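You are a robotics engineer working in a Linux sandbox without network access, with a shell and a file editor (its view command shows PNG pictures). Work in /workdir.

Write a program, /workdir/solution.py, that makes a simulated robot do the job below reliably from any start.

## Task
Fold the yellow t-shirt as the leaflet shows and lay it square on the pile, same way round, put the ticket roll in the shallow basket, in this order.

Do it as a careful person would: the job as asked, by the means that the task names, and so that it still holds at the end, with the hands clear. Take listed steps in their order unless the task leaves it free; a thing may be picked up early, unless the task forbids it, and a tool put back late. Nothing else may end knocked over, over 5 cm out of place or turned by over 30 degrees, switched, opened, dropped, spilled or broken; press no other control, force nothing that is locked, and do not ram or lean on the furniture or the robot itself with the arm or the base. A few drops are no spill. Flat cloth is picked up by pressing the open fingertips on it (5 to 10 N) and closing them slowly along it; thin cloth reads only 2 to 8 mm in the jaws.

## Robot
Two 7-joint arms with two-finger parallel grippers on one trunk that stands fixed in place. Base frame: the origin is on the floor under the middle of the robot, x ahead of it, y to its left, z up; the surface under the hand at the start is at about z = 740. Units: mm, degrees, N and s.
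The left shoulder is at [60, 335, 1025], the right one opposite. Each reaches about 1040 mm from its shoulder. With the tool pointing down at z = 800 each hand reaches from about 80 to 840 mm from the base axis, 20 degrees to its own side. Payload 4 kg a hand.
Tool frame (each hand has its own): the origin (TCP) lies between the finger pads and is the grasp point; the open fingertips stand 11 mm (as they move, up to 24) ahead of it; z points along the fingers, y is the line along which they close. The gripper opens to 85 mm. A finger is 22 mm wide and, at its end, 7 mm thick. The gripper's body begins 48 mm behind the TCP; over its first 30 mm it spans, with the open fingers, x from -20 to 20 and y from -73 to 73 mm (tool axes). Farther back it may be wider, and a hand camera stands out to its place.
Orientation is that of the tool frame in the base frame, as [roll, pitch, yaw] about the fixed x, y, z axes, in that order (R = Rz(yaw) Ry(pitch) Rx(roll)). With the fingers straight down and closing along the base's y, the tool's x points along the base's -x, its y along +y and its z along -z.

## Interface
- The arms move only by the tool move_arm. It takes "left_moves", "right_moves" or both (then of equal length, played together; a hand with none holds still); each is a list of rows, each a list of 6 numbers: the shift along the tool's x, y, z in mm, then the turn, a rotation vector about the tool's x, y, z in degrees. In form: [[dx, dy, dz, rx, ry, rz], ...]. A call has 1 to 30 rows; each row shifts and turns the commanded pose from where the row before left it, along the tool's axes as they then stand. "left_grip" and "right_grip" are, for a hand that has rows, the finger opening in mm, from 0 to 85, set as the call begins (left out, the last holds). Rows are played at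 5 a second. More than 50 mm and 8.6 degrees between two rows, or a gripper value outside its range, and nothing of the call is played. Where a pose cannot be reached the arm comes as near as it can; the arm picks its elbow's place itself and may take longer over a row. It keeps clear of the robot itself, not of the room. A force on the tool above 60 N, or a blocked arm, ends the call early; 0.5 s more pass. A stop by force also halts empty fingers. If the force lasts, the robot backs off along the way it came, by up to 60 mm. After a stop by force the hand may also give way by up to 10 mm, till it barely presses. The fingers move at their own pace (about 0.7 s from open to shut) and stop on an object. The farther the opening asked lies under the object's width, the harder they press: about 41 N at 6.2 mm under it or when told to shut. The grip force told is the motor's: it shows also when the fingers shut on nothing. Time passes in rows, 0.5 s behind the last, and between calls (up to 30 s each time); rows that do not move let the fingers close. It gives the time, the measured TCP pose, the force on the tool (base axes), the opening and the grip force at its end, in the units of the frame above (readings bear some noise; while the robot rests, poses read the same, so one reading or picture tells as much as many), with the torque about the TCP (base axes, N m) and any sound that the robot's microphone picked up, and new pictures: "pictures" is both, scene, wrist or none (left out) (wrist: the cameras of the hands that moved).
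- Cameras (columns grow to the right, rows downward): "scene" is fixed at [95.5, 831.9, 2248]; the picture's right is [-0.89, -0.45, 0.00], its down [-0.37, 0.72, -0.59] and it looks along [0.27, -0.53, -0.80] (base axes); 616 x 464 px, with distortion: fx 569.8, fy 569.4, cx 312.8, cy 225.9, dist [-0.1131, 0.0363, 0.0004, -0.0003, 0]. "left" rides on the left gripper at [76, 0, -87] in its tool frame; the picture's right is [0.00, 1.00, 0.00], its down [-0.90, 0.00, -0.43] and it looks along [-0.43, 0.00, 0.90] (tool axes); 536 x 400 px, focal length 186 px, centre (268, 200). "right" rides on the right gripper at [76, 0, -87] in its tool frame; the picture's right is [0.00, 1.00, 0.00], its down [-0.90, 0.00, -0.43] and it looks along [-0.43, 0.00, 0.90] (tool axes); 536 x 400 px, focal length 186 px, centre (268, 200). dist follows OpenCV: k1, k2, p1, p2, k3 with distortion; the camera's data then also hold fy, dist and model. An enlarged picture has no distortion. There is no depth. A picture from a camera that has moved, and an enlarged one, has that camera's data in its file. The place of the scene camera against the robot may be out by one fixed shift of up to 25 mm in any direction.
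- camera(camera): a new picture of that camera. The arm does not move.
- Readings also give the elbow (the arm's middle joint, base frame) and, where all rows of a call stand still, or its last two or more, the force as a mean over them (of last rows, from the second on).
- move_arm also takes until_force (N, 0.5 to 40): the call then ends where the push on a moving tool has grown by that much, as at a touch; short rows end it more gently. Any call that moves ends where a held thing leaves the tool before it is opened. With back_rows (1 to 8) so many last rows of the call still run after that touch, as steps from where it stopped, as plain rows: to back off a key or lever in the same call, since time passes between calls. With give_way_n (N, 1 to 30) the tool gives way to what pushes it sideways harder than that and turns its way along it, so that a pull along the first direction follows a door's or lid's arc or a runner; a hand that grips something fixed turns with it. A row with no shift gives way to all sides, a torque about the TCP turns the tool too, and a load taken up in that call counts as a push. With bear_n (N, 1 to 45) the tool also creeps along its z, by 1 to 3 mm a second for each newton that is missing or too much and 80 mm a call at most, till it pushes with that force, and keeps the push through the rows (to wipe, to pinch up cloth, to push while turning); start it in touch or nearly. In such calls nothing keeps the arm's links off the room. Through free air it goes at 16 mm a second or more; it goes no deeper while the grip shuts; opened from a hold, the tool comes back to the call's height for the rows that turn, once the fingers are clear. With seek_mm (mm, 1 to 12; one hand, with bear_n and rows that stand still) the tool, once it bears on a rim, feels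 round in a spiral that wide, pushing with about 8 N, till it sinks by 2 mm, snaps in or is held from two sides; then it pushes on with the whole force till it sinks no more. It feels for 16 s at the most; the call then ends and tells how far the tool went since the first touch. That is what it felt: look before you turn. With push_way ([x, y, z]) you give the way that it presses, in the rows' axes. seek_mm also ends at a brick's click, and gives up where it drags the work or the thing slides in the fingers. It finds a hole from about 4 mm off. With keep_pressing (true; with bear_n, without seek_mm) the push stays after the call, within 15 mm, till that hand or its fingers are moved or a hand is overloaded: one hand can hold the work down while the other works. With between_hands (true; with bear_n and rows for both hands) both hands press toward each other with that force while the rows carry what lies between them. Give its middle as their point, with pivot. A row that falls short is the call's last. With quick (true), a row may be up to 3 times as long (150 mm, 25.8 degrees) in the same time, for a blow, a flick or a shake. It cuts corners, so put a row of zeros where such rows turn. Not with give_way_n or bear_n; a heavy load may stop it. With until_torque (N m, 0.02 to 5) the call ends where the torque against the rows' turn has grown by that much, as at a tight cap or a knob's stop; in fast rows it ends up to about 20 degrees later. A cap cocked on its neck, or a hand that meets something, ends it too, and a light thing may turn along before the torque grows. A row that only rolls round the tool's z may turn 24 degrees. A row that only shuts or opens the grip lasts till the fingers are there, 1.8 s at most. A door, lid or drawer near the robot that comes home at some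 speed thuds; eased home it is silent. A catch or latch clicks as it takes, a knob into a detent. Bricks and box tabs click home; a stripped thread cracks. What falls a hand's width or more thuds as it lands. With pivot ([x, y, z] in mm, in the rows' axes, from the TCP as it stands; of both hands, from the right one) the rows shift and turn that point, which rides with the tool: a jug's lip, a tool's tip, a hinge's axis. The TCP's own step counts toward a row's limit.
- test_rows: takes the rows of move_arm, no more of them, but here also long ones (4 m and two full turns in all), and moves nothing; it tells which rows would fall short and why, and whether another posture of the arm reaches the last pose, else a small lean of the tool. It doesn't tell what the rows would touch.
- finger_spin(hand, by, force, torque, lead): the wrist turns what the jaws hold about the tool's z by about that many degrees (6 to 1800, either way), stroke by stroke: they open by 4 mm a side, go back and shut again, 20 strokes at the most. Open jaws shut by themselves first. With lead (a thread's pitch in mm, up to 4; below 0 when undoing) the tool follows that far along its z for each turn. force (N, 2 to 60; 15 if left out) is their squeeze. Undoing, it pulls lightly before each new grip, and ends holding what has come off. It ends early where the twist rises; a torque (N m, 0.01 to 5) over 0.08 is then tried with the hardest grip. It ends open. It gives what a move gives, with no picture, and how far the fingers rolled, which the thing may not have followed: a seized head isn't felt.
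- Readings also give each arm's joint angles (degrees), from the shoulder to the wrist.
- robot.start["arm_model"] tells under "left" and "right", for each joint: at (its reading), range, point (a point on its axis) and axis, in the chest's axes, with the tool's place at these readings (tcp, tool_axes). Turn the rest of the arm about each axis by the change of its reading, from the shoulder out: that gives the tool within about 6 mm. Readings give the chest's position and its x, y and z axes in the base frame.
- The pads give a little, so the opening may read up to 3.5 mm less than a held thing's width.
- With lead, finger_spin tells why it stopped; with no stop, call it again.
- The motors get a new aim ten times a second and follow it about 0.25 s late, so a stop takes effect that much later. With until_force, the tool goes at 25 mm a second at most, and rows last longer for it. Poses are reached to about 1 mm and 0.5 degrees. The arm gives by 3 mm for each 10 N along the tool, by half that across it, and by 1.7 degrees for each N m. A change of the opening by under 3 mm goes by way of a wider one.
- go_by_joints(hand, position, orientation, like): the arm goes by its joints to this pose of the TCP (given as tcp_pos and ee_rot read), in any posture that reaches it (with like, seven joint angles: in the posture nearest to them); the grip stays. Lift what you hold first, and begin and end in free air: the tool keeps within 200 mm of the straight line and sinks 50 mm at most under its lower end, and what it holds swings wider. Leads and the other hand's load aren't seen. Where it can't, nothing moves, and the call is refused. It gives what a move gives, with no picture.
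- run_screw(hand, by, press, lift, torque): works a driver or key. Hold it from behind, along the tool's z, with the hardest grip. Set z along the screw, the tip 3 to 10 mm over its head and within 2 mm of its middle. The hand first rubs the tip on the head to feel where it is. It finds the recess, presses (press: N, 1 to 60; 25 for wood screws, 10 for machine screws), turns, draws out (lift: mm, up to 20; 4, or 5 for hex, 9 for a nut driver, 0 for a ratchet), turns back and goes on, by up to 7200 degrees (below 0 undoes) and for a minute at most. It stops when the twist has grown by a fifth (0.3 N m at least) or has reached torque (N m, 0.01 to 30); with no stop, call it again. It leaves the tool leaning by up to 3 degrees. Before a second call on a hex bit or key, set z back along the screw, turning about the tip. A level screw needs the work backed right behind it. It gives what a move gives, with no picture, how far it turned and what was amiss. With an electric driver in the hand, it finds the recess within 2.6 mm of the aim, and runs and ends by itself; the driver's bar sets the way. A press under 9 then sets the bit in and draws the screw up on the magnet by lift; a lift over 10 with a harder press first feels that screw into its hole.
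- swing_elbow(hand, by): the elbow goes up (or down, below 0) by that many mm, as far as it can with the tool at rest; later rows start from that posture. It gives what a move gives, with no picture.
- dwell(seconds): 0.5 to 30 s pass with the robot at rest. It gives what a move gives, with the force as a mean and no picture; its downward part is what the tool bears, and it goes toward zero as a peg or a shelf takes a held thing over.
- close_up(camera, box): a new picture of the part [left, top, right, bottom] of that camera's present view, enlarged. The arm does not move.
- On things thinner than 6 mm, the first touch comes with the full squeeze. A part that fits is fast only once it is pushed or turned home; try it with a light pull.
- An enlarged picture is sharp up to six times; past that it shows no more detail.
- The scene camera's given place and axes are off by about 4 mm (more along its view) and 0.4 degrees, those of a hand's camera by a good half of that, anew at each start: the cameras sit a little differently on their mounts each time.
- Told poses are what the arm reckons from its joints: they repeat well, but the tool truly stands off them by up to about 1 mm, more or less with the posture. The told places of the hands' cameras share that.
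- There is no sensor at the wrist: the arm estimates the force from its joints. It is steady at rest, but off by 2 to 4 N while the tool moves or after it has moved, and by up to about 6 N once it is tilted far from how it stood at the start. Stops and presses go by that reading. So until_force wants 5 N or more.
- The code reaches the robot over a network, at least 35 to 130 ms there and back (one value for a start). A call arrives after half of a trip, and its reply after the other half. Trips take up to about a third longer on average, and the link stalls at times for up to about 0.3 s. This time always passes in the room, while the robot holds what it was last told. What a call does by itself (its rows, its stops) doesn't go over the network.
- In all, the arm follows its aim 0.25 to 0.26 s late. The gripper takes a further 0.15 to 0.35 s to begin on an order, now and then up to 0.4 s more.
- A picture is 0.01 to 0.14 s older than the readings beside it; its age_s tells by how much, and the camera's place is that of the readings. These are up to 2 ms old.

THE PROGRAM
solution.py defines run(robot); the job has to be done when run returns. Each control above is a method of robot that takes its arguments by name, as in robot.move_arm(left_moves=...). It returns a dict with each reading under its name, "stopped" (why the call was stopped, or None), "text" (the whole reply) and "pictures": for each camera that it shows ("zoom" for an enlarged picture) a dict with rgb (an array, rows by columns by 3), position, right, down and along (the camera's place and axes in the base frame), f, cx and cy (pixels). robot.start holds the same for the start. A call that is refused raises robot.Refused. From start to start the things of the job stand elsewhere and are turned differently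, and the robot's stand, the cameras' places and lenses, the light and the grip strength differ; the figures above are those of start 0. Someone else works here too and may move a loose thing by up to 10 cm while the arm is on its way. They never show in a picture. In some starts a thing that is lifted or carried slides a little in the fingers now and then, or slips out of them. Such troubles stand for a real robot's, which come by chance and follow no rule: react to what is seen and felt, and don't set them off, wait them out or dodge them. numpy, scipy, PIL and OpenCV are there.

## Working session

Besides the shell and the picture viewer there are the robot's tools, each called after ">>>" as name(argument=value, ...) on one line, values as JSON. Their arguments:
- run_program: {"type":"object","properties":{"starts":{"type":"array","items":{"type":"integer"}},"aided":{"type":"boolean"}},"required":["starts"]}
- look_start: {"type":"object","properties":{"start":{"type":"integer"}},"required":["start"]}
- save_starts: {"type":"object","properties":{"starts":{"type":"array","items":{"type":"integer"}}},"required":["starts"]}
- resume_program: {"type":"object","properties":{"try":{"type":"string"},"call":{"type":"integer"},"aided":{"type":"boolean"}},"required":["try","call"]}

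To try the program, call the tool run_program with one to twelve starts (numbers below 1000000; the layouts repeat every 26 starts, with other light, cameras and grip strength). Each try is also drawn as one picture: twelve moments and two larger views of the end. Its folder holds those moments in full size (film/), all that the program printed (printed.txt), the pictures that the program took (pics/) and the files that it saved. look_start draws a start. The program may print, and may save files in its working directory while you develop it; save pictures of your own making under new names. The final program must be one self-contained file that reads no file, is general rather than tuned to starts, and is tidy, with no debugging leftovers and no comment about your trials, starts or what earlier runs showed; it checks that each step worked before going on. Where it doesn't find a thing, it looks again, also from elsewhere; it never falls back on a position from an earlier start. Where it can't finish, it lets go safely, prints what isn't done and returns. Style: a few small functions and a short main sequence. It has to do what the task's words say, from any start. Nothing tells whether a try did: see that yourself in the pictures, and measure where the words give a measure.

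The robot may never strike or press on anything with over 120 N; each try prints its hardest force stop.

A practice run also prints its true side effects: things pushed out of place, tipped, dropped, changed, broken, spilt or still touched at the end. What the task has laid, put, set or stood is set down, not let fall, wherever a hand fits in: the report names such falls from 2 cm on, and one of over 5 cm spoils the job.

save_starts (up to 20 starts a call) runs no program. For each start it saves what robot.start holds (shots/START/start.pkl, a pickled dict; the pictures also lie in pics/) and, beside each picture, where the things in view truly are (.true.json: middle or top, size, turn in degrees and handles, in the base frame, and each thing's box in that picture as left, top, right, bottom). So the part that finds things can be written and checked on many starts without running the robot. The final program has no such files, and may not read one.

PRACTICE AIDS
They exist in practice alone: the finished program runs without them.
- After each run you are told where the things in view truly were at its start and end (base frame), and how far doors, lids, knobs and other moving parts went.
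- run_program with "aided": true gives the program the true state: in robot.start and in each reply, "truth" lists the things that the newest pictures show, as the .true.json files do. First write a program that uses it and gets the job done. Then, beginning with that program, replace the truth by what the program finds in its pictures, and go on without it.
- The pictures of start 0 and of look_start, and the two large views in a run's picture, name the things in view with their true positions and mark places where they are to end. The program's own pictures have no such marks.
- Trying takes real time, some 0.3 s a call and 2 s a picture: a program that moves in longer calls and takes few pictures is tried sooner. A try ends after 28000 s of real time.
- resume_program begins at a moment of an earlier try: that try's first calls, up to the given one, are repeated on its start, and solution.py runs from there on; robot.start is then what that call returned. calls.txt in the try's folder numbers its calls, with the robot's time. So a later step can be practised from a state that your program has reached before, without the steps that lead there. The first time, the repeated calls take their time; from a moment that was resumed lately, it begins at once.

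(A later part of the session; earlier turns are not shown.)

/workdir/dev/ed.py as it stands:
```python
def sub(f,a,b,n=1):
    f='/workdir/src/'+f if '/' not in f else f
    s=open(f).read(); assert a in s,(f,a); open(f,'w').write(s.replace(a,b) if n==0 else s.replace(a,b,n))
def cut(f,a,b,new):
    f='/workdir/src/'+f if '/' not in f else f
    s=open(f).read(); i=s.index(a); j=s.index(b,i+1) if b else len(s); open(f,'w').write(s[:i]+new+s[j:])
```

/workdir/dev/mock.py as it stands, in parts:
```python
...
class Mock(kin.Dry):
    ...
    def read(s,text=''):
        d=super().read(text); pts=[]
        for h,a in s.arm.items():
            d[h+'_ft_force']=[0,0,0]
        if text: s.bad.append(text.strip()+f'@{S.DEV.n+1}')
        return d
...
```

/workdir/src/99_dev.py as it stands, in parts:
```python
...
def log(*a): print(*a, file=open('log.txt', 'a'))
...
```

```bash
cd /workdir && sed -n '/^55 /,/^108 /p' /tmp/mocklog0.txt | sed 's/array//g; s/  */ /g; s/\[ /[/g; s/F\[0 0 0\]//g' | cut -c1-170; grep -E '^(10[2-5]) ' /tmp/mocklog17.txt | sed 's/  */ /g; s/F\[0 0 0\]//g'; grep -E '^(5[6-8]) ' /tmp/mocklog15.txt | sed 's/  */ /g; s/F\[0 0 0\]//g'; grep site /tmp/mocklog0.txt | head -1
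```

```text
55 [8|91.0] fold_side>pinch>press l[616 -63 785][83 -2 -12]  w36.0 r[351 16 786][83 3 24]  w36.0 
56 [8|92.1] fold_side>pinch>press l[616 -63 763][83 -2 -12]  w36.0 r[351 16 764][83 3 24]  w36.0 
57 [8|93.0] fold_side>pinch>press l[616 -63 761][83 -2 -12]  w36.0 r[351 16 761][83 3 24]  w36.0 
58 [8|93.9] fold_side>pinch>press l[616 -63 759][83 -2 -12]  w36.0 r[351 16 758][83 3 24]  w36.0 
59 [8|95.0] fold_side>pinch>grip l[616 -63 760][83 -2 -12]  w4 r[351 16 758][83 3 24]  w4 
60 [8|98.1] g>swing>carry l[602 -153 775][83 3 -6]  w4 r[329 -192 771][83 -9 33]  w4 
61 [8|99.2] fold_side>release>grip l[602 -153 776][83 3 -6]  w36.0 r[329 -192 774][83 -9 33]  w36.0 
62 [8|100.5] g>fold_side>release l[585 -161 871][83 3 -6]  w36.0 r[312 -200 869][83 -9 33]  w36.0 
63 [8|103.8] fold_and_stack>fold_sides>look l[351 -24 1114][0 0 0]  w85.0 r[351 -364 1114][0 0 0]  w85.0 
## n065_side area 85268.0 print 0.0 {'fit': (np.float32(3.78), ([202. , -158.5, -7.4])), 'crease': ([88.4, 89.2, 91.2])}
## fold_side [202. -158.5 -7.4] -1 90.31645578957577 [397.1 143.3] [143.1 200.8]
66 [9|107.5] fold_side>pinch>press l[319 -366 786][83 -3 -24]  w36.0 r[577 -357 785][83 2 12]  w36.0 
67 [9|108.6] fold_side>pinch>press l[319 -366 764][83 -3 -24]  w36.0 r[577 -357 763][83 2 12]  w36.0 
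68 [9|109.5] fold_side>pinch>press l[319 -366 761][83 -3 -24]  w36.0 r[577 -357 761][83 2 12]  w36.0 
69 [9|110.4] fold_side>pinch>press l[319 -366 758][83 -3 -24]  w36.0 r[577 -357 759][83 2 12]  w36.0 
70 [9|111.5] fold_side>pinch>grip l[319 -366 758][83 -3 -24]  w4 r[577 -357 759][83 2 12]  w4 
71 [9|114.6] g>swing>carry l[344 -161 770][83 0 -36]  w4 r[589 -264 775][83 0 0]  w4 
72 [9|115.7] fold_side>release>grip l[344 -161 772][83 0 -36]  w36.0 r[589 -264 775][83 0 0]  w36.0 
73 [9|117.0] g>fold_side>release l[329 -153 867][83 0 -36]  w36.0 r[574 -257 870][83 0 0]  w36.0 
74 [9|120.3] fold_sides>inspect>look l[351 -24 1114][0 0 0]  w85.0 r[351 -364 1114][0 0 0]  w85.0 
## n076_box area 60644.0 print 0.0 {'box': (([450.8, -185.4, -9.1]), ([355. , 181.5])), 'fill': np.float64(0.9412395779825744)}
77 [10|123.4] fold_hem>pinch>press l[621 -142 789][-24 11 -5]  w36.0 r[601 -279 789][-9 6 -1]  w36.0 
78 [10|124.5] fold_hem>pinch>press l[621 -142 767][-24 11 -5]  w36.0 r[601 -279 767][-9 6 -1]  w36.0 
79 [10|125.4] fold_hem>pinch>press l[621 -142 765][-24 11 -5]  w36.0 r[601 -279 764][-9 6 -1]  w36.0 
80 [10|126.3] fold_hem>pinch>press l[621 -142 762][-24 11 -5]  w36.0 r[601 -279 761][-9 6 -1]  w36.0 
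81 [10|127.2] fold_hem>pinch>press l[621 -142 759][-24 11 -5]  w36.0 r[601 -279 760][-9 6 -1]  w36.0 
82 [10|128.3] fold_hem>pinch>grip l[621 -142 760][-24 11 -5]  w4 r[601 -279 760][-9 6 -1]  w4 
83 [10|129.6] fold_and_stack>fold_hem>carry l[674 -147 878][-24 12 -12]  w4 r[657 -292 878][-9 0 9]  w4 
84 [10|132.9] g>swing>carry l[432 -111 904][-24 24 -9]  w4 r[411 -254 904][-9 24 9]  w4 
## slid [0. -0.] pull 99.63349741606444
85 [10|134.8] g>swing>carry l[340 -96 781][-24 24 -9]  w4 r[326 -234 783][-9 6 -3]  w4 
86 [10|135.9] fold_hem>release>grip l[340 -96 781][-24 24 -9]  w36.0 r[326 -234 783][-9 6 -3]  w36.0 
87 [10|137.2] fold_and_stack>fold_hem>release l[317 -95 876][-24 24 -9]  w36.0 r[302 -233 878][-9 6 -3]  w36.0 
88 [10|139.3] fold_hem>inspect>look l[351 -24 1114][0 0 0]  w85.0 r[351 -364 1114][0 0 0]  w85.0 
## n090_box area 39836.0 print 0.0 {'box': (([413.1, -179.6, -9.1]), ([221. , 183.5])), 'fill': np.float64(0.9824116993444341)}
91 [11|142.0] lay_on_pile>pinch>press l[525 -127 797][-9 -9 1]  w36.0 r[510 -266 797][-9 -27 4]  w36.0 
92 [11|143.1] lay_on_pile>pinch>press l[525 -127 775][-9 -9 1]  w36.0 r[510 -266 775][-9 -27 4]  w36.0 
93 [11|144.0] lay_on_pile>pinch>press l[525 -127 772][-9 -9 1]  w36.0 r[510 -266 773][-9 -27 4]  w36.0 
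94 [11|144.9] lay_on_pile>pinch>press l[525 -127 770][-9 -9 1]  w36.0 r[510 -266 770][-9 -27 4]  w36.0 
95 [11|145.8] lay_on_pile>pinch>press l[525 -127 767][-9 -9 1]  w36.0 r[510 -266 767][-9 -27 4]  w36.0 
96 [11|146.7] lay_on_pile>pinch>press l[525 -127 764][-9 -9 1]  w36.0 r[510 -266 765][-9 -27 4]  w36.0 
97 [11|147.6] lay_on_pile>pinch>press l[525 -127 762][-9 -9 1]  w36.0 r[510 -266 762][-9 -27 4]  w36.0 
98 [11|148.7] lay_on_pile>pinch>grip l[525 -127 762][-9 -9 1]  w4 r[510 -266 762][-9 -27 4]  w4 
99 [11|154.4] g>lay_on_pile>carry l[488 -410 958][16 36 -21]  w4 r[530 -551 962][17 30 9]  w4 GUARD 8 !! right out of reach row 0 5 1
!! MISHAP the cloth slipped or the hands were stopped
100 [11|155.5] lower>release>grip r[530 -551 962][17 30 9]  w36.0 
101 [11|156.8] fold_and_stack>lower>release r[514 -551 1057][17 30 9]  w36.0 
102 [11|157.7] fold_and_stack>lower>stand_aside r[484 -572 1070][15 24 7]  w85.0 !! right out of reach row 0 4 1
103 [12|164.4] g>trail>carry l[487 -203 921][65 1 -10]  w4 
104 [12|166.3] g>trail>carry l[418 -347 778][65 3 -12]  w4 
105 [12|167.4] trail>release>grip l[418 -347 781][65 3 -12]  w45.0 
106 [12|168.7] g>trail>release l[398 -356 876][65 3 -12]  w45.0 
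107 [12|171.4] fold_and_stack>spread_out>look l[351 -24 1114][0 0 0]  w85.0 r[351 -364 1114][0 0 0]  w85.0 
## n109_spread area 37664.0 print 0.0 {'hem': (inf, None)}
110 [12|174.9] bare_the_hem>pinch>press l[424 -16 785][-71 -2 6]  w36.0 r[399 -348 784][79 0 0]  w36.0 
111 [12|176.0] bare_the_hem>pinch>press l[424 -16 763][-71 -2 6]  w36.0 r[399 -348 762][79 0 0]  w36.0 
112 [12|176.9] bare_the_hem>pinch>press l[424 -16 760][-71 -2 6]  w36.0 r[399 -348 760][79 0 0]  w36.0 
113 [12|178.0] bare_the_hem>pinch>grip l[424 -16 760][-71 -2 6]  w4 r[399 -348 760][79 0 0]  w4 
114 [12|179.3] g>lay_lowest_far>carry l[423 -13 894][-71 0 -9]  w4 r[399 -348 894][79 0 9]  w4 
115 [12|181.8] lay_lowest_far>sweep>carry l[596 -49 1182][-75 15 -15]  w4 r[555 -383 1184][75 3 9]  w4 
116 [12|184.3] bare_the_hem>g>lay_lowest_far l[603 -6 1183][-75 14 -14]  w4 r[549 -425 1184][75 3 6]  w4 force 
117 [13|188.0] lay_lowest_far>sweep>carry l[341 -43 776][-75 0 -9]  w4 r[304 -318 776][75 -3 9]  w4 
118 [13|189.1] bare_the_hem>release>grip l[341 -43 776][-75 0 -9]  w36.0 
119 [13|190.4] spread_out>bare_the_hem>release l[325 -43 871][-75 0 -9]  w36.0 
120 [13|193.3] spread_out>bare_the_hem>look l[351 -24 1114][0 0 0]  w85.0 
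## n121_bare area 101900.0 print 0.0 {'hem': (np.float64(2.663), ([216. , -167.1, -7.8]))}
122 [13|194.4] bare_the_hem>release>grip r[304 -318 777][75 -3 9]  w36.0 
123 [13|195.7] spread_out>bare_the_hem>release r[288 -318 872][75 -3 9]  w36.0 
124 [13|199.4] lay_by_hem>pinch>press l[635 -97 784][-8 3 0]  w36.0 r[606 -348 784][-8 0 0]  w36.0 
125 [13|200.5] lay_by_hem>pinch>press l[635 -97 762][-8 3 0]  w36.0 r[606 -348 762][-8 0 0]  w36.0 
126 [13|201.4] lay_by_hem>pinch>press l[635 -97 760][-8 3 0]  w36.0 r[606 -348 760][-8 0 0]  w36.0 
127 [13|202.5] lay_by_hem>pinch>grip l[635 -97 760][-8 3 0]  w4 r[606 -348 760][-8 0 0]  w4 
128 [13|204.0] g>lay_by_hem>carry l[595 -87 894][-8 0 -9]  w4 r[565 -346 894][-8 0 9]  w4 
129 [14|210.5] lay_by_hem>sweep>carry l[626 -92 770][-9 0 -9]  w4 r[590 -350 770][-9 0 9]  w4 
130 [14|211.6] lay_by_hem>release>grip l[626 -92 772][-9 0 -9]  w36.0 r[590 -350 772][-9 0 9]  w36.0 
131 [14|212.9] g>lay_by_hem>release l[618 -93 867][-9 0 -9]  w36.0 r[582 -351 867][-9 0 9]  w36.0 
132 [14|215.4] fold_and_stack>spread_out>look l[351 -24 1114][0 0 0]  w85.0 r[351 -364 1114][0 0 0]  w85.0 
## n134_spread area 114420.0 print 0.0 {'hem': (np.float64(1.616), ([201.8, -159.7, -7.1]))}
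## open 0.0 0.0
## fold_side [202. -158.5 -7.4] 1 90.0 [397.9 143.3] [125. 202.2]
135 [14|219.1] fold_side>pinch>press l[616 -63 785][83 -2 -12]  w36.0 r[351 16 786][83 3 24]  w36.0 
136 [14|220.2] fold_side>pinch>press l[616 -63 763][83 -2 -12]  w36.0 r[351 16 764][83 3 24]  w36.0 
137 [14|221.1] fold_side>pinch>press l[616 -63 761][83 -2 -12]  w36.0 r[351 16 761][83 3 24]  w36.0 
138 [14|222.0] fold_side>pinch>press l[616 -63 759][83 -2 -12]  w36.0 r[351 16 758][83 3 24]  w36.0 
139 [14|223.1] fold_side>pinch>grip l[616 -63 760][83 -2 -12]  w4 r[351 16 758][83 3 24]  w4 
140 [15|226.2] g>swing>carry l[602 -153 775][83 3 -6]  w4 r[329 -192 771][83 -9 33]  w4 
141 [15|227.3] fold_side>release>grip l[602 -153 776][83 3 -6]  w36.0 r[329 -192 774][83 -9 33]  w36.0 
142 [15|228.6] g>fold_side>release l[585 -161 871][83 3 -6]  w36.0 r[312 -200 869][83 -9 33]  w36.0 
143 [15|231.9] fold_and_stack>fold_sides>look l[351 -24 1114][0 0 0]  w85.0 r[351 -364 1114][0 0 0]  w85.0 
## n145_side area 85292.0 print 0.0 {'fit': (np.float32(3.78), ([202. , -158.5, -7.4])), 'crease': ([88.5, 89.2, 91.1])}
## fold_side [202. -158.5 -7.4] -1 90.31553701228732 [397.1 143.3] [142.8 198.8]
146 [15|235.6] fold_side>pinch>press l[319 -364 786][83 -3 -24]  w36.0 r[577 -357 785][83 2 12]  w36.0 
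147 [15|236.7] fold_side>pinch>press l[319 -364 764][83 -3 -24]  w36.0 r[577 -357 763][83 2 12]  w36.0 
148 [15|237.6] fold_side>pinch>press l[319 -364 761][83 -3 -24]  w36.0 r[577 -357 761][83 2 12]  w36.0 
149 [15|238.5] fold_side>pinch>press l[319 -364 758][83 -3 -24]  w36.0 r[577 -357 759][83 2 12]  w36.0 
150 [15|239.6] fold_side>pinch>grip l[319 -364 758][83 -3 -24]  w4 r[577 -357 760][83 2 12]  w4 
151 [16|242.7] g>swing>carry l[344 -163 770][83 0 -36]  w4 r[589 -264 775][83 0 0]  w4 
152 [16|243.8] fold_side>release>grip l[344 -163 772][83 0 -36]  w36.0 r[589 -264 775][83 0 0]  w36.0 
153 [16|245.1] g>fold_side>release l[329 -155 867][83 0 -36]  w36.0 r[574 -257 870][83 0 0]  w36.0 
154 [16|248.4] fold_sides>inspect>look l[351 -24 1114][0 0 0]  w85.0 r[351 -364 1114][0 0 0]  w85.0 
## n156_box area 60720.0 print 0.0 {'box': (([450.8, -185.6, -8.9]), ([354.4, 182.1])), 'fill': np.float64(0.9408575898534438)}
157 [16|251.5] fold_hem>pinch>press l[620 -141 789][-24 11 -5]  w36.0 r[601 -279 789][-9 6 -1]  w36.0 
158 [16|252.6] fold_hem>pinch>press l[620 -141 767][-24 11 -5]  w36.0 r[601 -279 767][-9 6 -1]  w36.0 
159 [16|253.5] fold_hem>pinch>press l[620 -141 765][-24 11 -5]  w36.0 r[601 -279 764][-9 6 -1]  w36.0 
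160 [16|254.4] fold_hem>pinch>press l[620 -141 762][-24 11 -5]  w36.0 r[601 -279 761][-9 6 -1]  w36.0 
161 [16|255.3] fold_hem>pinch>press l[620 -141 759][-24 11 -5]  w36.0 r[601 -279 760][-9 6 -1]  w36.0 
162 [16|256.4] fold_hem>pinch>grip l[620 -141 760][-24 11 -5]  w4 r[601 -279 760][-9 6 -1]  w4 
163 [16|257.7] fold_and_stack>fold_hem>carry l[674 -147 878][-24 12 -12]  w4 r[658 -292 879][-9 0 9]  w4 
164 [16|261.0] g>swing>carry l[432 -111 904][-24 24 -9]  w4 r[411 -254 904][-9 24 9]  w4 
## slid [0. -0.] pull 100.04351775535395
165 [17|262.9] g>swing>carry l[340 -96 781][-24 24 -9]  w4 r[326 -235 783][-9 6 -3]  w4 
166 [17|264.0] fold_hem>release>grip l[340 -96 781][-24 24 -9]  w36.0 r[326 -235 783][-9 6 -3]  w36.0 
167 [17|265.3] fold_and_stack>fold_hem>release l[316 -95 876][-24 24 -9]  w36.0 r[302 -234 878][-9 6 -3]  w36.0 
168 [17|267.4] fold_hem>inspect>look l[351 -24 1114][0 0 0]  w85.0 r[351 -364 1114][0 0 0]  w85.0 
## n170_box area 39924.0 print 0.0 {'box': (([413.3, -180. , -8.7]), ([221.6, 183.3])), 'fill': np.float64(0.9826390464252486)}
171 [17|270.1] lay_on_pile>pinch>press l[525 -127 797][-9 -9 1]  w36.0 r[511 -265 797][-9 -27 4]  w36.0 
172 [17|271.2] lay_on_pile>pinch>press l[525 -127 775][-9 -9 1]  w36.0 r[511 -266 775][-9 -27 4]  w36.0 
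173 [17|272.1] lay_on_pile>pinch>press l[525 -127 772][-9 -9 1]  w36.0 r[511 -266 773][-9 -27 4]  w36.0 
174 [17|273.0] lay_on_pile>pinch>press l[525 -127 770][-9 -9 1]  w36.0 r[511 -266 770][-9 -27 4]  w36.0 
175 [17|273.9] lay_on_pile>pinch>press l[525 -127 767][-9 -9 1]  w36.0 r[511 -266 767][-9 -27 4]  w36.0 
176 [17|274.8] lay_on_pile>pinch>press l[525 -127 764][-9 -9 1]  w36.0 r[511 -266 765][-9 -27 4]  w36.0 
177 [17|275.7] lay_on_pile>pinch>press l[525 -127 762][-9 -9 1]  w36.0 r[511 -266 762][-9 -27 4]  w36.0 
178 [17|276.8] lay_on_pile>pinch>grip l[525 -127 762][-9 -9 1]  w4 r[511 -266 762][-9 -27 4]  w4 
179 [18|282.5] g>lay_on_pile>carry l[488 -410 958][16 36 -21]  w4 r[530 -551 962][17 30 9]  w4 GUARD 8 !! right out of reach row 0 4 1
!! MISHAP the cloth slipped or the hands were stopped
180 [18|283.6] lower>release>grip r[530 -551 962][17 30 9]  w36.0 
181 [18|284.9] fold_and_stack>lower>release r[514 -551 1057][17 30 9]  w36.0 
182 [18|285.8] fold_and_stack>lower>stand_aside r[487 -571 1075][15 25 6]  w85.0 !! right out of reach row 0 10 2
183 [18|292.5] g>trail>carry l[487 -203 921][65 1 -10]  w4 
184 [18|294.4] g>trail>carry l[418 -347 778][65 3 -12]  w4 
185 [18|295.5] trail>release>grip l[418 -347 781][65 3 -12]  w45.0 
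186 [18|296.8] g>trail>release l[398 -356 876][65 3 -12]  w45.0 
187 [18|299.5] fold_and_stack>spread_out>look l[351 -24 1114][0 0 0]  w85.0 r[351 -364 1114][0 0 0]  w85.0 
## n189_spread area 37668.0 print 0.0 {'hem': (inf, None)}
190 [18|303.0] bare_the_hem>pinch>press l[424 -16 785][-71 -2 6]  w36.0 r[399 -348 784][79 0 0]  w36.0 
191 [18|304.1] bare_the_hem>pinch>press l[424 -16 763][-71 -2 6]  w36.0 r[399 -348 762][79 0 0]  w36.0 
192 [18|305.0] bare_the_hem>pinch>press l[424 -16 760][-71 -2 6]  w36.0 r[399 -348 760][79 0 0]  w36.0 
193 [18|306.1] bare_the_hem>pinch>grip l[424 -16 760][-71 -2 6]  w4 r[399 -348 760][79 0 0]  w4 
194 [19|307.4] g>lay_lowest_far>carry l[423 -13 894][-71 0 -9]  w4 r[399 -348 894][79 0 9]  w4 
195 [19|309.9] lay_lowest_far>sweep>carry l[596 -49 1182][-75 15 -15]  w4 r[555 -383 1184][75 3 9]  w4 
196 [19|312.4] bare_the_hem>g>lay_lowest_far l[603 -6 1183][-75 14 -14]  w4 r[549 -425 1184][75 3 6]  w4 force 
197 [19|316.1] lay_lowest_far>sweep>carry l[341 -43 776][-75 0 -9]  w4 r[304 -318 776][75 -3 9]  w4 
198 [19|317.2] bare_the_hem>release>grip l[341 -43 776][-75 0 -9]  w36.0 
199 [19|318.5] spread_out>bare_the_hem>release l[325 -43 871][-75 0 -9]  w36.0 
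200 [19|321.4] spread_out>bare_the_hem>look l[351 -24 1114][0 0 0]  w85.0 
## n201_bare area 101900.0 print 0.0 {'hem': (np.float64(2.663), ([216. , -167.1, -7.8]))}
202 [19|322.5] bare_the_hem>release>grip r[304 -318 777][75 -3 9]  w36.0 
203 [19|323.8] spread_out>bare_the_hem>release r[288 -318 872][75 -3 9]  w36.0 
204 [20|327.5] lay_by_hem>pinch>press l[635 -97 784][-8 3 0]  w36.0 r[606 -348 784][-8 0 0]  w36.0 
205 [20|328.6] lay_by_hem>pinch>press l[635 -97 762][-8 3 0]  w36.0 r[606 -348 762][-8 0 0]  w36.0 
206 [20|329.5] lay_by_hem>pinch>press l[635 -97 760][-8 3 0]  w36.0 r[606 -348 760][-8 0 0]  w36.0 
207 [20|330.6] lay_by_hem>pinch>grip l[635 -97 760][-8 3 0]  w4 r[606 -348 760][-8 0 0]  w4 
208 [20|332.1] g>lay_by_hem>carry l[595 -87 894][-8 0 -9]  w4 r[565 -346 894][-8 0 9]  w4 
209 [20|338.6] lay_by_hem>sweep>carry l[626 -92 770][-9 0 -9]  w4 r[590 -350 770][-9 0 9]  w4 
210 [20|339.7] lay_by_hem>release>grip l[626 -92 772][-9 0 -9]  w36.0 r[590 -350 772][-9 0 9]  w36.0 
211 [20|341.0] g>lay_by_hem>release l[618 -93 867][-9 0 -9]  w36.0 r[582 -351 867][-9 0 9]  w36.0 
212 [21|343.5] fold_and_stack>spread_out>look l[351 -24 1114][0 0 0]  w85.0 r[351 -364 1114][0 0 0]  w85.0 
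## n214_spread area 114408.0 print 0.0 {'hem': (np.float64(2.232), ([200.8, -161.1, -6.9]))}
< truncated lines 159-466 >
...hem': (np.float64(2.663), ([216. , -167.1, -7.8]))}
522 [49|836.7] bare_the_hem>release>grip r[304 -318 777][75 -3 9]  w36.0 
523 [49|838.0] spread_out>bare_the_hem>release r[288 -318 872][75 -3 9]  w36.0 
524 [49|841.7] lay_by_hem>pinch>press l[635 -97 784][-8 3 0]  w36.0 r[606 -348 784][-8 0 0]  w36.0 
525 [49|842.8] lay_by_hem>pinch>press l[635 -97 762][-8 3 0]  w36.0 r[606 -348 762][-8 0 0]  w36.0 
526 [49|843.7] lay_by_hem>pinch>press l[635 -97 760][-8 3 0]  w36.0 r[606 -348 760][-8 0 0]  w36.0 
527 [49|844.8] lay_by_hem>pinch>grip l[635 -97 760][-8 3 0]  w4 r[606 -348 760][-8 0 0]  w4 
528 [49|846.3] g>lay_by_hem>carry l[595 -87 894][-8 0 -9]  w4 r[565 -346 894][-8 0 9]  w4 
529 [50|852.8] lay_by_hem>sweep>carry l[626 -92 770][-9 0 -9]  w4 r[590 -350 770][-9 0 9]  w4 
530 [50|853.9] lay_by_hem>release>grip l[626 -92 772][-9 0 -9]  w36.0 r[590 -350 772][-9 0 9]  w36.0 
531 [50|855.2] g>lay_by_hem>release l[618 -93 867][-9 0 -9]  w36.0 r[582 -351 867][-9 0 9]  w36.0 
532 [50|857.7] fold_and_stack>spread_out>look l[351 -24 1114][0 0 0]  w85.0 r[351 -364 1114][0 0 0]  w85.0 
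## n534_spread area 114404.0 print 0.0 {'hem': (np.float64(2.232), ([200.8, -161.1, -6.9]))}
## open 0.0 0.0
## fold_side [200.9 -159.7 -7.3] 1 90.0 [397.2 143.3] [124.4 203. ]
535 [50|861.4] fold_side>pinch>press l[614 -63 785][83 -2 -12]  w36.0 r[349 16 786][83 3 24]  w36.0 
536 [50|862.5] fold_side>pinch>press l[614 -63 763][83 -2 -12]  w36.0 r[349 16 764][83 3 24]  w36.0 
537 [50|863.4] fold_side>pinch>press l[614 -63 761][83 -2 -12]  w36.0 r[349 16 761][83 3 24]  w36.0 
538 [50|864.3] fold_side>pinch>press l[614 -63 759][83 -2 -12]  w36.0 r[349 16 758][83 3 24]  w36.0 
539 [50|865.4] fold_side>pinch>grip l[614 -63 760][83 -2 -12]  w4 r[349 16 758][83 3 24]  w4 
540 [50|868.5] g>swing>carry l[599 -156 775][83 6 0]  w4 r[327 -193 771][83 -9 33]  w4 
541 [50|869.6] fold_side>release>grip l[599 -156 777][83 6 0]  w36.0 r[327 -193 774][83 -9 33]  w36.0 
542 [50|870.9] g>fold_side>release l[582 -164 872][83 6 0]  w36.0 r[310 -201 869][83 -9 33]  w36.0 
543 [51|874.2] fold_and_stack>fold_sides>look l[351 -24 1114][0 0 0]  w85.0 r[351 -364 1114][0 0 0]  w85.0 
## n545_side area 85012.0 print 0.0 {'fit': (np.float32(3.78), ([200.9, -159.7, -7.3])), 'crease': ([88.2, 89.3, 90.7])}
## fold_side [200.9 -159.7 -7.3] -1 90.28712309832362 [397.7 143.1] [143.4 199.8]
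546 [51|877.9] fold_side>pinch>press l[319 -366 786][83 -3 -24]  w36.0 r[577 -357 785][83 2 12]  w36.0 
547 [51|879.0] fold_side>pinch>press l[319 -366 764][83 -3 -24]  w36.0 r[577 -357 763][83 2 12]  w36.0 
548 [51|879.9] fold_side>pinch>press l[319 -366 761][83 -3 -24]  w36.0 r[577 -357 761][83 2 12]  w36.0 
549 [51|880.8] fold_side>pinch>press l[319 -366 758][83 -3 -24]  w36.0 r[577 -357 759][83 2 12]  w36.0 
550 [51|881.9] fold_side>pinch>grip l[319 -366 758][83 -3 -24]  w4 r[577 -357 760][83 2 12]  w4 
551 [51|885.0] g>swing>carry l[343 -162 770][83 0 -36]  w4 r[588 -265 775][83 0 0]  w4 
552 [51|886.1] fold_side>release>grip l[343 -162 772][83 0 -36]  w36.0 r[588 -265 775][83 0 0]  w36.0 
553 [51|887.4] g>fold_side>release l[328 -154 867][83 0 -36]  w36.0 r[573 -257 870][83 0 0]  w36.0 
554 [51|890.7] fold_sides>inspect>look l[351 -24 1114][0 0 0]  w85.0 r[351 -364 1114][0 0 0]  w85.0 
## n556_box area 60376.0 print 0.0 {'box': (([450.4, -185.9, -9.1]), ([353.7, 181.6])), 'fill': np.float64(0.9401462065444782)}
557 [52|893.8] fold_hem>pinch>press l[619 -142 789][-24 11 -5]  w36.0 r[600 -279 789][-9 6 -1]  w36.0 
558 [52|894.9] fold_hem>pinch>press l[619 -142 767][-24 11 -5]  w36.0 r[600 -279 767][-9 6 -1]  w36.0 
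559 [52|895.8] fold_hem>pinch>press l[619 -142 765][-24 11 -5]  w36.0 r[600 -279 764][-9 6 -1]  w36.0 
560 [52|896.7] fold_hem>pinch>press l[619 -142 762][-24 11 -5]  w36.0 r[600 -279 761][-9 6 -1]  w36.0 
561 [52|897.6] fold_hem>pinch>press l[619 -142 759][-24 11 -5]  w36.0 r[600 -279 760][-9 6 -1]  w36.0 
562 [52|898.7] fold_hem>pinch>grip l[619 -142 760][-24 11 -5]  w4 r[600 -279 760][-9 6 -1]  w4 
563 [52|900.0] fold_and_stack>fold_hem>carry l[674 -148 879][-24 12 -12]  w4 r[657 -292 879][-9 0 9]  w4 
564 [52|903.3] g>swing>carry l[432 -111 904][-24 24 -9]  w4 r[411 -254 904][-9 24 9]  w4 
## slid [0. -0.] pull 100.70952493720651
565 [52|905.2] g>swing>carry l[340 -97 781][-24 24 -9]  w4 r[326 -235 783][-9 6 -3]  w4 
566 [52|906.3] fold_hem>release>grip l[340 -97 781][-24 24 -9]  w36.0 r[326 -235 783][-9 6 -3]  w36.0 
567 [52|907.6] fold_and_stack>fold_hem>release l[317 -95 876][-24 24 -9]  w36.0 r[302 -234 878][-9 6 -3]  w36.0 
568 [52|909.7] fold_hem>inspect>look l[351 -24 1114][0 0 0]  w85.0 r[351 -364 1114][0 0 0]  w85.0 
## n570_box area 39728.0 print 0.0 {'box': (([413.1, -180.1, -9. ]), ([221.1, 182.7])), 'fill': np.float64(0.983456378481624)}
571 [53|912.4] lay_on_pile>pinch>press l[525 -128 797][-9 -9 1]  w36.0 r[510 -266 797][-9 -27 4]  w36.0 
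572 [53|913.5] lay_on_pile>pinch>press l[525 -128 775][-9 -9 1]  w36.0 r[510 -266 775][-9 -27 4]  w36.0 
573 [53|914.4] lay_on_pile>pinch>press l[525 -128 772][-9 -9 1]  w36.0 r[510 -266 773][-9 -27 4]  w36.0 
574 [53|915.3] lay_on_pile>pinch>press l[525 -128 770][-9 -9 1]  w36.0 r[510 -266 770][-9 -27 4]  w36.0 
575 [53|916.2] lay_on_pile>pinch>press l[525 -128 767][-9 -9 1]  w36.0 r[510 -266 767][-9 -27 4]  w36.0 
576 [53|917.1] lay_on_pile>pinch>press l[525 -128 764][-9 -9 1]  w36.0 r[510 -266 765][-9 -27 4]  w36.0 
577 [53|918.0] lay_on_pile>pinch>press l[525 -128 762][-9 -9 1]  w36.0 r[510 -266 762][-9 -27 4]  w36.0 
578 [53|919.1] lay_on_pile>pinch>grip l[525 -128 762][-9 -9 1]  w4 r[510 -266 762][-9 -27 4]  w4 
579 [53|925.0] g>lay_on_pile>carry l[469 -416 938][16 35 -20]  w4 r[516 -544 944][19 30 8]  w4 GUARD 8 !! right out of reach row 0 16 3
!! MISHAP the cloth slipped or the hands were stopped
580 [53|926.1] lower>release>grip r[516 -544 945][19 30 8]  w36.0 
581 [53|927.4] fold_and_stack>lower>release r[500 -544 1040][19 30 8]  w36.0 
582 [53|928.5] fold_and_stack>lower>stand_aside r[452 -591 1082][15 19 2]  w85.0 !! right out of reach row 0 17 4
583 [54|935.2] g>trail>carry l[499 -176 954][65 2 -10]  w4 
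584 [54|937.3] g>trail>carry l[418 -347 778][65 3 -12]  w4 
585 [54|938.4] trail>release>grip l[418 -347 781][65 3 -12]  w45.0 
586 [54|939.7] g>trail>release l[398 -356 876][65 3 -12]  w45.0 
587 [54|942.4] fold_and_stack>spread_out>look l[351 -24 1114][0 0 0]  w85.0 r[351 -364 1114][0 0 0]  w85.0 
## n589_spread area 37664.0 print 0.0 {'hem': (inf, None)}
590 [54|945.9] bare_the_hem>pinch>press l[424 -16 785][-71 -2 6]  w36.0 r[399 -348 784][79 0 0]  w36.0 
591 [54|947.0] bare_the_hem>pinch>press l[424 -16 763][-71 -2 6]  w36.0 r[399 -348 762][79 0 0]  w36.0 
592 [54|947.9] bare_the_hem>pinch>press l[424 -16 760][-71 -2 6]  w36.0 r[399 -348 760][79 0 0]  w36.0 
593 [54|949.0] bare_the_hem>pinch>grip l[424 -16 760][-71 -2 6]  w4 r[399 -348 760][79 0 0]  w4 
594 [54|950.3] g>lay_lowest_far>carry l[423 -13 894][-71 0 -9]  w4 r[399 -348 894][79 0 9]  w4 
595 [54|952.8] lay_lowest_far>sweep>carry l[596 -49 1182][-75 15 -15]  w4 r[555 -383 1184][75 3 9]  w4 
596 [55|955.3] bare_the_hem>g>lay_lowest_far l[603 -6 1183][-75 14 -14]  w4 r[549 -425 1184][75 3 6]  w4 force 
597 [55|959.0] lay_lowest_far>sweep>carry l[341 -43 776][-75 0 -9]  w4 r[304 -318 776][75 -3 9]  w4 
598 [55|960.1] bare_the_hem>release>grip l[341 -43 776][-75 0 -9]  w36.0 
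599 [55|961.4] spread_out>bare_the_hem>release l[325 -43 871][-75 0 -9]  w36.0 
600 [55|964.3] spread_out>bare_the_hem>look l[351 -24 1114][0 0 0]  w85.0 
## n601_bare area 101900.0 print 0.0 {'hem': (np.float64(2.663), ([216. , -167.1, -7.8]))}
602 [55|965.4] bare_the_hem>release>grip r[304 -318 777][75 -3 9]  w36.0 
603 [55|966.7] spread_out>bare_the_hem>release r[288 -318 872][75 -3 9]  w36.0 
604 [55|970.4] lay_by_hem>pinch>press l[635 -97 784][-8 3 0]  w36.0 r[606 -348 784][-8 0 0]  w36.0 
605 [55|971.5] lay_by_hem>pinch>press l[635 -97 762][-8 3 0]  w36.0 r[606 -348 762][-8 0 0]  w36.0 
606 [55|972.4] lay_by_hem>pinch>press l[635 -97 760][-8 3 0]  w36.0 r[606 -348 760][-8 0 0]  w36.0 
607 [55|973.5] lay_by_hem>pinch>grip l[635 -97 760][-8 3 0]  w4 r[606 -348 760][-8 0 0]  w4 
608 [55|975.0] g>lay_by_hem>carry l[595 -87 894][-8 0 -9]  w4 r[565 -346 894][-8 0 9]  w4 
609 [56|981.5] lay_by_hem>sweep>carry l[626 -92 770][-9 0 -9]  w4 r[590 -350 770][-9 0 9]  w4 
610 [56|982.6] lay_by_hem>release>grip l[626 -92 772][-9 0 -9]  w36.0 r[590 -350 772][-9 0 9]  w36.0 
611 [56|983.9] g>lay_by_hem>release l[618 -93 867][-9 0 -9]  w36.0 r[582 -351 867][-9 0 9]  w36.0 
612 [56|986.4] fold_and_stack>spread_out>look l[351 -24 1114][0 0 0]  w85.0 r[351 -364 1114][0 0 0]  w85.0 
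## n614_spread area 114404.0 print 0.0 {'hem': (np.float64(2.232), ([200.8, -161.1, -6.9]))}
## open 0.0 0.0
## fold_side [200.9 -159.7 -7.3] 1 90.0 [397.2 143.3] [124.4 203. ]
615 [56|990.1] fold_side>pinch>press l[614 -63 785][83 -2 -12]  w36.0 r[349 16 786][83 3 24]  w36.0 
616 [56|991.2] fold_side>pinch>press l[614 -63 763][83 -2 -12]  w36.0 r[349 16 764][83 3 24]  w36.0 
617 [56|992.1] fold_side>pinch>press l[614 -63 761][83 -2 -12]  w36.0 r[349 16 761][83 3 24]  w36.0 
618 [56|993.0] fold_side>pinch>press l[614 -63 759][83 -2 -12]  w36.0 r[349 16 758][83 3 24]  w36.0 
619 [56|994.1] fold_side>pinch>grip l[614 -63 760][83 -2 -12]  w4 r[349 16 758][83 3 24]  w4 
620 [57|997.2] g>swing>carry l[599 -156 775][83 6 0]  w4 r[327 -193 771][83 -9 33]  w4 
621 [57|998.3] fold_side>release>grip l[599 -156 777][83 6 0]  w36.0 r[327 -193 774][83 -9 33]  w36.0 
622 [57|999.6] g>fold_side>release l[582 -164 872][83 6 0]  w36.0 r[310 -201 869][83 -9 33]  w36.0 
623 [57|1002.9] fold_and_stack>fold_sides>look l[351 -24 1114][0 0 0]  w85.0 r[351 -364 1114][0 0 0]  w85.0 
## n625_side area 85012.0 print 0.0 {'fit': (np.float32(3.78), ([200.9, -159.7, -7.3])), 'crease': ([88.2, 89.3, 90.7])}
## fold_side [200.9 -159.7 -7.3] -1 90.28712309832362 [397.7 143.1] [143.4 199.8]
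626 [57|1006.6] fold_side>pinch>press l[319 -366 786][83 -3 -24]  w36.0 r[577 -357 785][83 2 12]  w36.0 
627 [57|1007.7] fold_side>pinch>press l[319 -366 764][83 -3 -24]  w36.0 r[577 -357 763][83 2 12]  w36.0 
628 [57|1008.6] fold_side>pinch>press l[319 -366 761][83 -3 -24]  w36.0 r[577 -357 761][83 2 12]  w36.0 
629 [57|1009.5] fold_side>pinch>press l[319 -366 758][83 -3 -24]  w36.0 r[577 -357 759][83 2 12]  w36.0 
630 [57|1010.6] fold_side>pinch>grip l[319 -366 758][83 -3 -24]  w4 r[577 -357 760][83 2 12]  w4 
631 [58|1013.7] g>swing>carry l[343 -162 770][83 0 -36]  w4 r[588 -265 775][83 0 0]  w4 
632 [58|1014.8] fold_side>release>grip l[343 -162 772][83 0 -36]  w36.0 r[588 -265 775][83 0 0]  w36.0 
633 [58|1016.1] g>fold_side>release l[328 -154 867][83 0 -36]  w36.0 r[573 -257 870][83 0 0]  w36.0 
634 [58|1019.4] fold_sides>inspect>look l[351 -24 1114][0 0 0]  w85.0 r[351 -364 1114][0 0 0]  w85.0 
## n636_box area 60376.0 print 0.0 {'box': (([450.4, -185.9, -9.1]), ([353.7, 181.6])), 'fill': np.float64(0.9401462065444782)}
637 [58|1022.5] fold_hem>pinch>press l[619 -142 789][-24 11 -5]  w36.0 r[600 -279 789][-9 6 -1]  w36.0 
638 [59|1023.6] fold_hem>pinch>press l[619 -142 767][-24 11 -5]  w36.0 r[600 -279 767][-9 6 -1]  w36.0 
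639 [59|1024.5] fold_hem>pinch>press l[619 -142 765][-24 11 -5]  w36.0 r[600 -279 764][-9 6 -1]  w36.0 
640 [59|1025.4] fold_hem>pinch>press l[619 -142 762][-24 11 -5]  w36.0 r[600 -279 761][-9 6 -1]  w36.0 
641 [59|1026.3] fold_hem>pinch>press l[619 -142 759][-24 11 -5]  w36.0 r[600 -279 760][-9 6 -1]  w36.0 
642 [59|1027.4] fold_hem>pinch>grip l[619 -142 760][-24 11 -5]  w4 r[600 -279 760][-9 6 -1]  w4 
643 [59|1028.7] fold_and_stack>fold_hem>carry l[674 -148 879][-24 12 -12]  w4 r[657 -292 879][-9 0 9]  w4 
644 [59|1032.0] g>swing>carry l[432 -111 904][-24 24 -9]  w4 r[411 -254 904][-9 24 9]  w4 
## slid [0. -0.] pull 100.70952493720651
645 [59|1033.9] g>swing>carry l[340 -97 781][-24 24 -9]  w4 r[326 -235 783][-9 6 -3]  w4 
646 [59|1035.0] fold_hem>release>grip l[340 -97 781][-24 24 -9]  w36.0 r[326 -235 783][-9 6 -3]  w36.0 
647 [59|1036.3] fold_and_stack>fold_hem>release l[317 -95 876][-24 24 -9]  w36.0 r[302 -234 878][-9 6 -3]  w36.0 
648 [59|1038.4] fold_hem>inspect>look l[351 -24 1114][0 0 0]  w85.0 r[351 -364 1114][0 0 0]  w85.0 
## n650_box area 39728.0 print 0.0 {'box': (([413.1, -180.1, -9. ]), ([221.1, 182.7])), 'fill': np.float64(0.983456378481624)}
651 [59|1041.1] lay_on_pile>pinch>press l[525 -128 797][-9 -9 1]  w36.0 r[510 -266 797][-9 -27 4]  w36.0 
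652 [59|1042.2] lay_on_pile>pinch>press l[525 -128 775][-9 -9 1]  w36.0 r[510 -266 775][-9 -27 4]  w36.0 
653 [59|1043.1] lay_on_pile>pinch>press l[525 -128 772][-9 -9 1]  w36.0 r[510 -266 773][-9 -27 4]  w36.0 
654 [59|1044.0] lay_on_pile>pinch>press l[525 -128 770][-9 -9 1]  w36.0 r[510 -266 770][-9 -27 4]  w36.0 
655 [59|1044.9] lay_on_pile>pinch>press l[525 -128 767][-9 -9 1]  w36.0 r[510 -266 767][-9 -27 4]  w36.0 
656 [59|1045.8] lay_on_pile>pinch>press l[525 -128 764][-9 -9 1]  w36.0 r[510 -266 765][-9 -27 4]  w36.0 
657 [59|1046.7] lay_on_pile>pinch>press l[525 -128 762][-9 -9 1]  w36.0 r[510 -266 762][-9 -27 4]  w36.0 
658 [59|1047.8] lay_on_pile>pinch>grip l[525 -128 762][-9 -9 1]  w4 r[510 -266 762][-9 -27 4]  w4 
659 [60|1053.5] g>lay_on_pile>carry l[488 -410 958][16 36 -21]  w4 r[529 -552 962][17 30 9]  w4 GUARD 8 !! right out of reach row 0 3 1
!! MISHAP the cloth slipped or the hands were stopped
660 [60|1054.6] lower>release>grip r[529 -552 962][17 30 9]  w36.0 
661 [60|1055.9] fold_and_stack>lower>release r[513 -552 1057][17 30 9]  w36.0 
662 [60|1056.8] fold_and_stack>lower>stand_aside r[484 -574 1072][14 24 6]  w85.0 !! right out of reach row 0 6 1
663 [60|1063.5] g>trail>carry l[487 -203 921][65 1 -10]  w4 
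664 [60|1065.4] g>trail>carry l[418 -347 778][65 3 -12]  w4 
665 [60|1066.5] trail>release>grip l[418 -347 781][65 3 -12]  w45.0 
666 [60|1067.8] g>trail>release l[398 -356 876][65 3 -12]  w45.0 
Traceback (most recent call last):
 File "/workdir/solution.py", line 964, in run
 fold_and_stack(arms, site)
 ~~~~~~~~~~~~~~^^^^^^^^^^^^
 File "/workdir/solution.py", line 897, in fold_and_stack
 raise Trouble("the shirt did not come out neatly folded")
solution.Trouble: the shirt did not come out neatly folded

102 [44|158.2] g>lay_on_pile>carry l[ 321 -352 820][ 0 30 -9]  w4 r[ 321 -500 824][-15 30 15]  w4 
103 [44|159.3] lay_on_pile>release>grip l[ 321 -352 822][ 0 30 -9]  w36.0 r[ 321 -500 830][-15 30 15]  w36.0 
104 [44|160.6] g>lay_on_pile>release l[ 295 -352 917][ 0 30 -9]  w36.0 r[ 295 -500 925][-15 30 15]  w36.0 
105 [44|163.5] fold_and_stack>g>lay_on_pile l[ 419 75 1114][0 0 0]  w85.0 r[ 365 -425 1054][0 0 0]  w85.0 
57 [23|91.9] fold_side>pinch>press l[594 379 785][ 87 -1 -12]  w36.0 r[323 446 786][87 1 24]  w36.0 
58 [23|93.0] fold_side>pinch>press l[594 379 763][ 87 -1 -12]  w36.0 r[323 446 764][87 1 24]  w36.0 
## site [460.1 148.1  78. ] [ 450.7 -504.9  196.1] [220.1 181.8] None 292.0 [ 653.7 -107.8  -10.1] spread [ 208.  -164.9   -8. ]
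```

```bash
cd /workdir && cat > lg <<'EOF'
#!/bin/bash
# lg run|file from to [width]
f=/workdir/runs/$1/log.txt; [ -f "$1" ] && f=$1
sed -n "/^$2 /,\$p" $f | sed "/^$3 /q" | head -70 | sed 's/array//g; s/np.float[0-9]*//g; s/  */ /g; s/\[ /[/g; s/the force on the tool//; s/\.0\([],]\)/\1/g; s/, /,/g; s/!! stops so far.*//; s/[a-z_]*>\([a-z_]*>[a-z_]*\)/\1/; s/F\[0 0 0\]//g' | cut -c1-${4:-190}
EOF
cat dev/kin.py | head -60; python3 - <<'EOF'
import pickle
t=pickle.load(open('/workdir/dev/truth.pkl','rb'))
print(type(t), len(t)); k=list(t)[0] if isinstance(t,dict) else 0; print(str(t[k])[:600])
EOF
```

```text
import numpy as np,pickle,cv2
from scipy.spatial.transform import Rotation as Rot
def rv(v): return cv2.Rodrigues(np.asarray(v,float))[0]
class Arm:
    def __init__(s,start,h):
        m=start['arm_model'][h]; s.at=np.radians(m['at']); s.q=s.at.copy(); s.lim=np.radians(m['range'])
        c=np.array(start['chest position']); s.P=np.array(m['point'])+c; s.A=np.array(m['axis']); s.A/=np.linalg.norm(s.A,axis=1)[:,None]
        s.tcp=np.array(m['tcp'])+c; s.R=Rot.from_matrix(np.array(m['tool_axes']).T).as_matrix()
    def fk(s,q):
        R=np.eye(3);t=np.zeros(3);P=np.zeros((7,3));A=P.copy()
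        for i in range(7):
            P[i]=R@s.P[i]+t;A[i]=R@s.A[i]; R=R@rv(s.A[i]*(q[i]-s.at[i])); t=P[i]-R@s.P[i]
        return R@s.tcp+t,R@s.R,P,A
    def ik(s,p,R,q,it=25,null=.5):
        q=q.copy()
        for k in range(it):
            p0,R0,P,A=s.fk(q); e=np.r_[(p-p0)/300,cv2.Rodrigues(R@R0.T)[0].ravel()]
            if k>4 and np.abs(e).max()<3e-4: break
            J=np.vstack([np.cross(A,p0-P).T/300,A.T]); w=np.ones(7)
            m=np.radians(25); g=np.clip(s.lim[:,0]+m-q,0,None)-np.clip(q-s.lim[:,1]+m,0,None)
            for _ in range(2):
                Jw=J*w; Ji=Jw.T@np.linalg.inv(Jw@Jw.T+1e-4*np.eye(6)); dq=Ji@e
                if k<3: dq+=w*(np.eye(7)-Ji@Jw)@g*null*.3
                bad=((q+dq<s.lim[:,0])|(q+dq>s.lim[:,1]))&((q-s.lim[:,0]<1e-3)|(s.lim[:,1]-q<1e-3))
                if not bad.any(): break
                w[bad]=0
            dq*=min(1,.3/max(np.abs(dq).max(),1e-9)); q=np.clip(q+dq,*s.lim.T)
        p0,R0,P,A=s.fk(q)
        return q,np.linalg.norm(p-p0),np.degrees(np.linalg.norm(cv2.Rodrigues(R@R0.T)[0]))
class Refused(Exception): pass
class Dry:
    Refused=Refused
    def __init__(s,i,q=None):
        st=pickle.load(open(f'/workdir/shots/{i%26}/start.pkl','rb')); s.arm={h:Arm(st,h) for h in('left','right')}; s.t=0; s.w=dict(left=85,right=85)
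        if q:
            for h in q: s.arm[h].q=np.radians(q[h])
        s.start=st; s.start={**st,**s.read()}
    def read(s,text=''):
        d=dict(clock=round(s.t,1),stopped=None,text=text,pictures={**s.start['pictures'],'zoom':s.start['pictures']['left']})
        for h,a in s.arm.items():
            p,R,P,_=a.fk(a.q); d[h+'_tcp_pos']=list(p); d[h+'_ee_rot']=list(Rot.from_matrix(R).as_euler('xyz',degrees=True)); d[h+'_ft_force']=np.degrees(a.q).round().astype(int).tolist(); d[h+'_grip_width']=s.w[h]; d[h+'_joint angles']=list(np.degrees(a.q))
        return d
    def move_arm(s,**k):
        hs=[h for h in s.arm if h+'_moves' in k]; cur={h:s.arm[h].fk(s.arm[h].q)[:2] for h in hs}; text=''
        for h in hs: s.w[h]=max(4,k.get(h+'_grip',s.w[h])); s.w[h]=50 if s.w[h]==44 else s.w[h]
        for i in range(len(k[hs[0]+'_moves'])):
            s.t+=.2
            for h in hs:
                r=np.array(k[h+'_moves'][i],float);p,R=cur[h];cur[h]=p,R=p+R@r[:3],R@rv(np.radians(r[3:])); a=s.arm[h]
                a.q,e,er=a.ik(p,R,a.q)
                if e>3 or er>2: text+=f'{h} out of reach row {i} {e:.0f} {er:.0f}\n'
            if text: break
        s.t+=.7
        return s.read(text)
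    def go_by_joints(s,hand,position,orientation,like=None):
        a=s.arm[hand]; a.q,e,er=a.ik(np.array(position),Rot.from_euler('xyz',orientation,degrees=True).as_matrix(),a.q if like is None else np.radians(like),100); s.t+=3
        return s.read(f'{hand} out of reach joints' if e>3 or er>2 else '')
    def camera(s,**k): return s.read()
    close_up=dwell=camera
<class 'dict'> 26
[{'name': 'yellow t-shirt', 'centre': [469.0, 145.0, 782.0], 'corners': [[377.0, 191.0, 746.0], [431.0, 55.0, 761.0], [557.0, 114.0, 805.0], [478.0, 245.0, 752.0]], 'top_z': 867.0, 'own_corners': [[444.0, 116.0, 746.0], [467.0, 170.0, 745.0], [464.0, 233.0, 745.0], [504.0, 85.0, 745.0]], 'lies_open': 0.18, 'neck': [469.0, 191.0, 796.0], 'box': [214, 120, 303, 219]}, {'name': 'ticket roll', 'centre': [785.0, -459.0, 755.0], 'size': [54.0, 51.0, 30.0], 'yaw': 9.0, 'tilt': 0, 'foot_top_z': [740.0, 770.0], 'box': [41, 261, 56, 277]}, {'name': 'folded yellow t-shirt', 'centre': [451.0, -505.0, 771.
```

```bash
cd /workdir && python3 - <<'EOF'
import sys; sys.path.insert(0,'dev')
from ed import *
sub('/workdir/dev/kin.py',"{e:.0f} {er:.0f}\\n'","{e:.0f} {er:.0f} {np.degrees(a.q).astype(int)}\\n'")
sub('/workdir/dev/mock.py',"        if text: s.bad.append","        if len(s.bad)>1: raise StopIteration\n        if text: s.bad.append")
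import pickle
print(pickle.load(open('shots/0/start.pkl','rb'))['arm_model']['right']['range'])
EOF
python3 dev/mock.py 0 | cut -c1-400; head -c 1500 runs/010_start6/calls.txt; grep -c . runs/010_start6/calls.txt; grep -h "out of reach" runs/0*/log.txt | cut -c1-260 | head
```

```text
[[-175.0, 175.0], [-126.0, 126.0], [-175.0, 175.0], [2.0, 145.0], [-175.0, 175.0], [-117.0, 117.0], [-175.0, 175.0]]
0 calls 102 time 159 gap -60 @ 101 ['right out of reach row 0 5 1 [-175  -62  -79  102   90 -106  -67]@99', 'right out of reach row 0 4 1 [-175  -42  -84   89  113  -99  -79]@102'] spread [ 208.  -164.9   -8. ] cpu 9
1 5.6 s move_arm
2 6.4 s move_arm
3 6.6 s camera
4 7.9 s move_arm
5 8.1 s camera
6 9.0 s move_arm
7 9.1 s camera
8 10.4 s move_arm
9 10.6 s close_up
10 13.7 s move_arm
11 13.8 s camera
12 16.1 s move_arm
13 16.2 s camera
14 16.5 s camera
15 20.4 s move_arm
16 20.5 s close_up
17 22.9 s move_arm
18 27.1 s move_arm
19 28.2 s move_arm
20 29.0 s move_arm
21 29.9 s move_arm
22 30.7 s move_arm
23 33.5 s move_arm
24 36.8 s move_arm
25 42.2 s move_arm
26 44.1 s move_arm
27 45.5 s move_arm
28 48.9 s move_arm
29 49.0 s close_up
30 52.3 s move_arm
31 52.4 s close_up
32 52.6 s close_up
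33 56.6 s move_arm
34 58.2 s move_arm
35 64.7 s move_arm
36 66.0 s move_arm
37 69.4 s move_arm
38 75.2 s move_arm
39 78.4 s move_arm
40 80.0 s move_arm
41 83.2 s move_arm
42 83.3 s close_up
43 83.5 s close_up
44 87.8 s move_arm
45 88.8 s move_arm
46 95.4 s move_arm
47 97.2 s move_arm
48 99.8 s move_arm
49 105.7 s move_arm
50 108.4 s move_arm
51 109.9 s move_arm
52 113.3 s move_arm
53 113.4 s close_up
54 113.5 s close_up
55 118.5 s move_arm
56 119.6 s move_arm
57 120.4 s move_arm
58 126.8 s move_arm
59 128.1 s move_arm
60 129.9 s move_arm
61 136.4 s move_arm
62 139.9 s move_arm
63 141.4 s move_arm
64 143.7 s move_arm
65 143.8 s close_up
66 144.0 s close_up
67 147.7 s move_arm
68 148.7 s move_arm
69 149.6 s move_arm
70 151.8 s move_arm
71 153.2 s move_arm
72 156.0 s move_arm
73 161.7 s move_arm
74 164.4 s move_arm
75 165.8 s move_arm
76 169.5 s move_arm
77 169.6 s close_up
78 169.8 s close_up
79 173.7 s move_106
```

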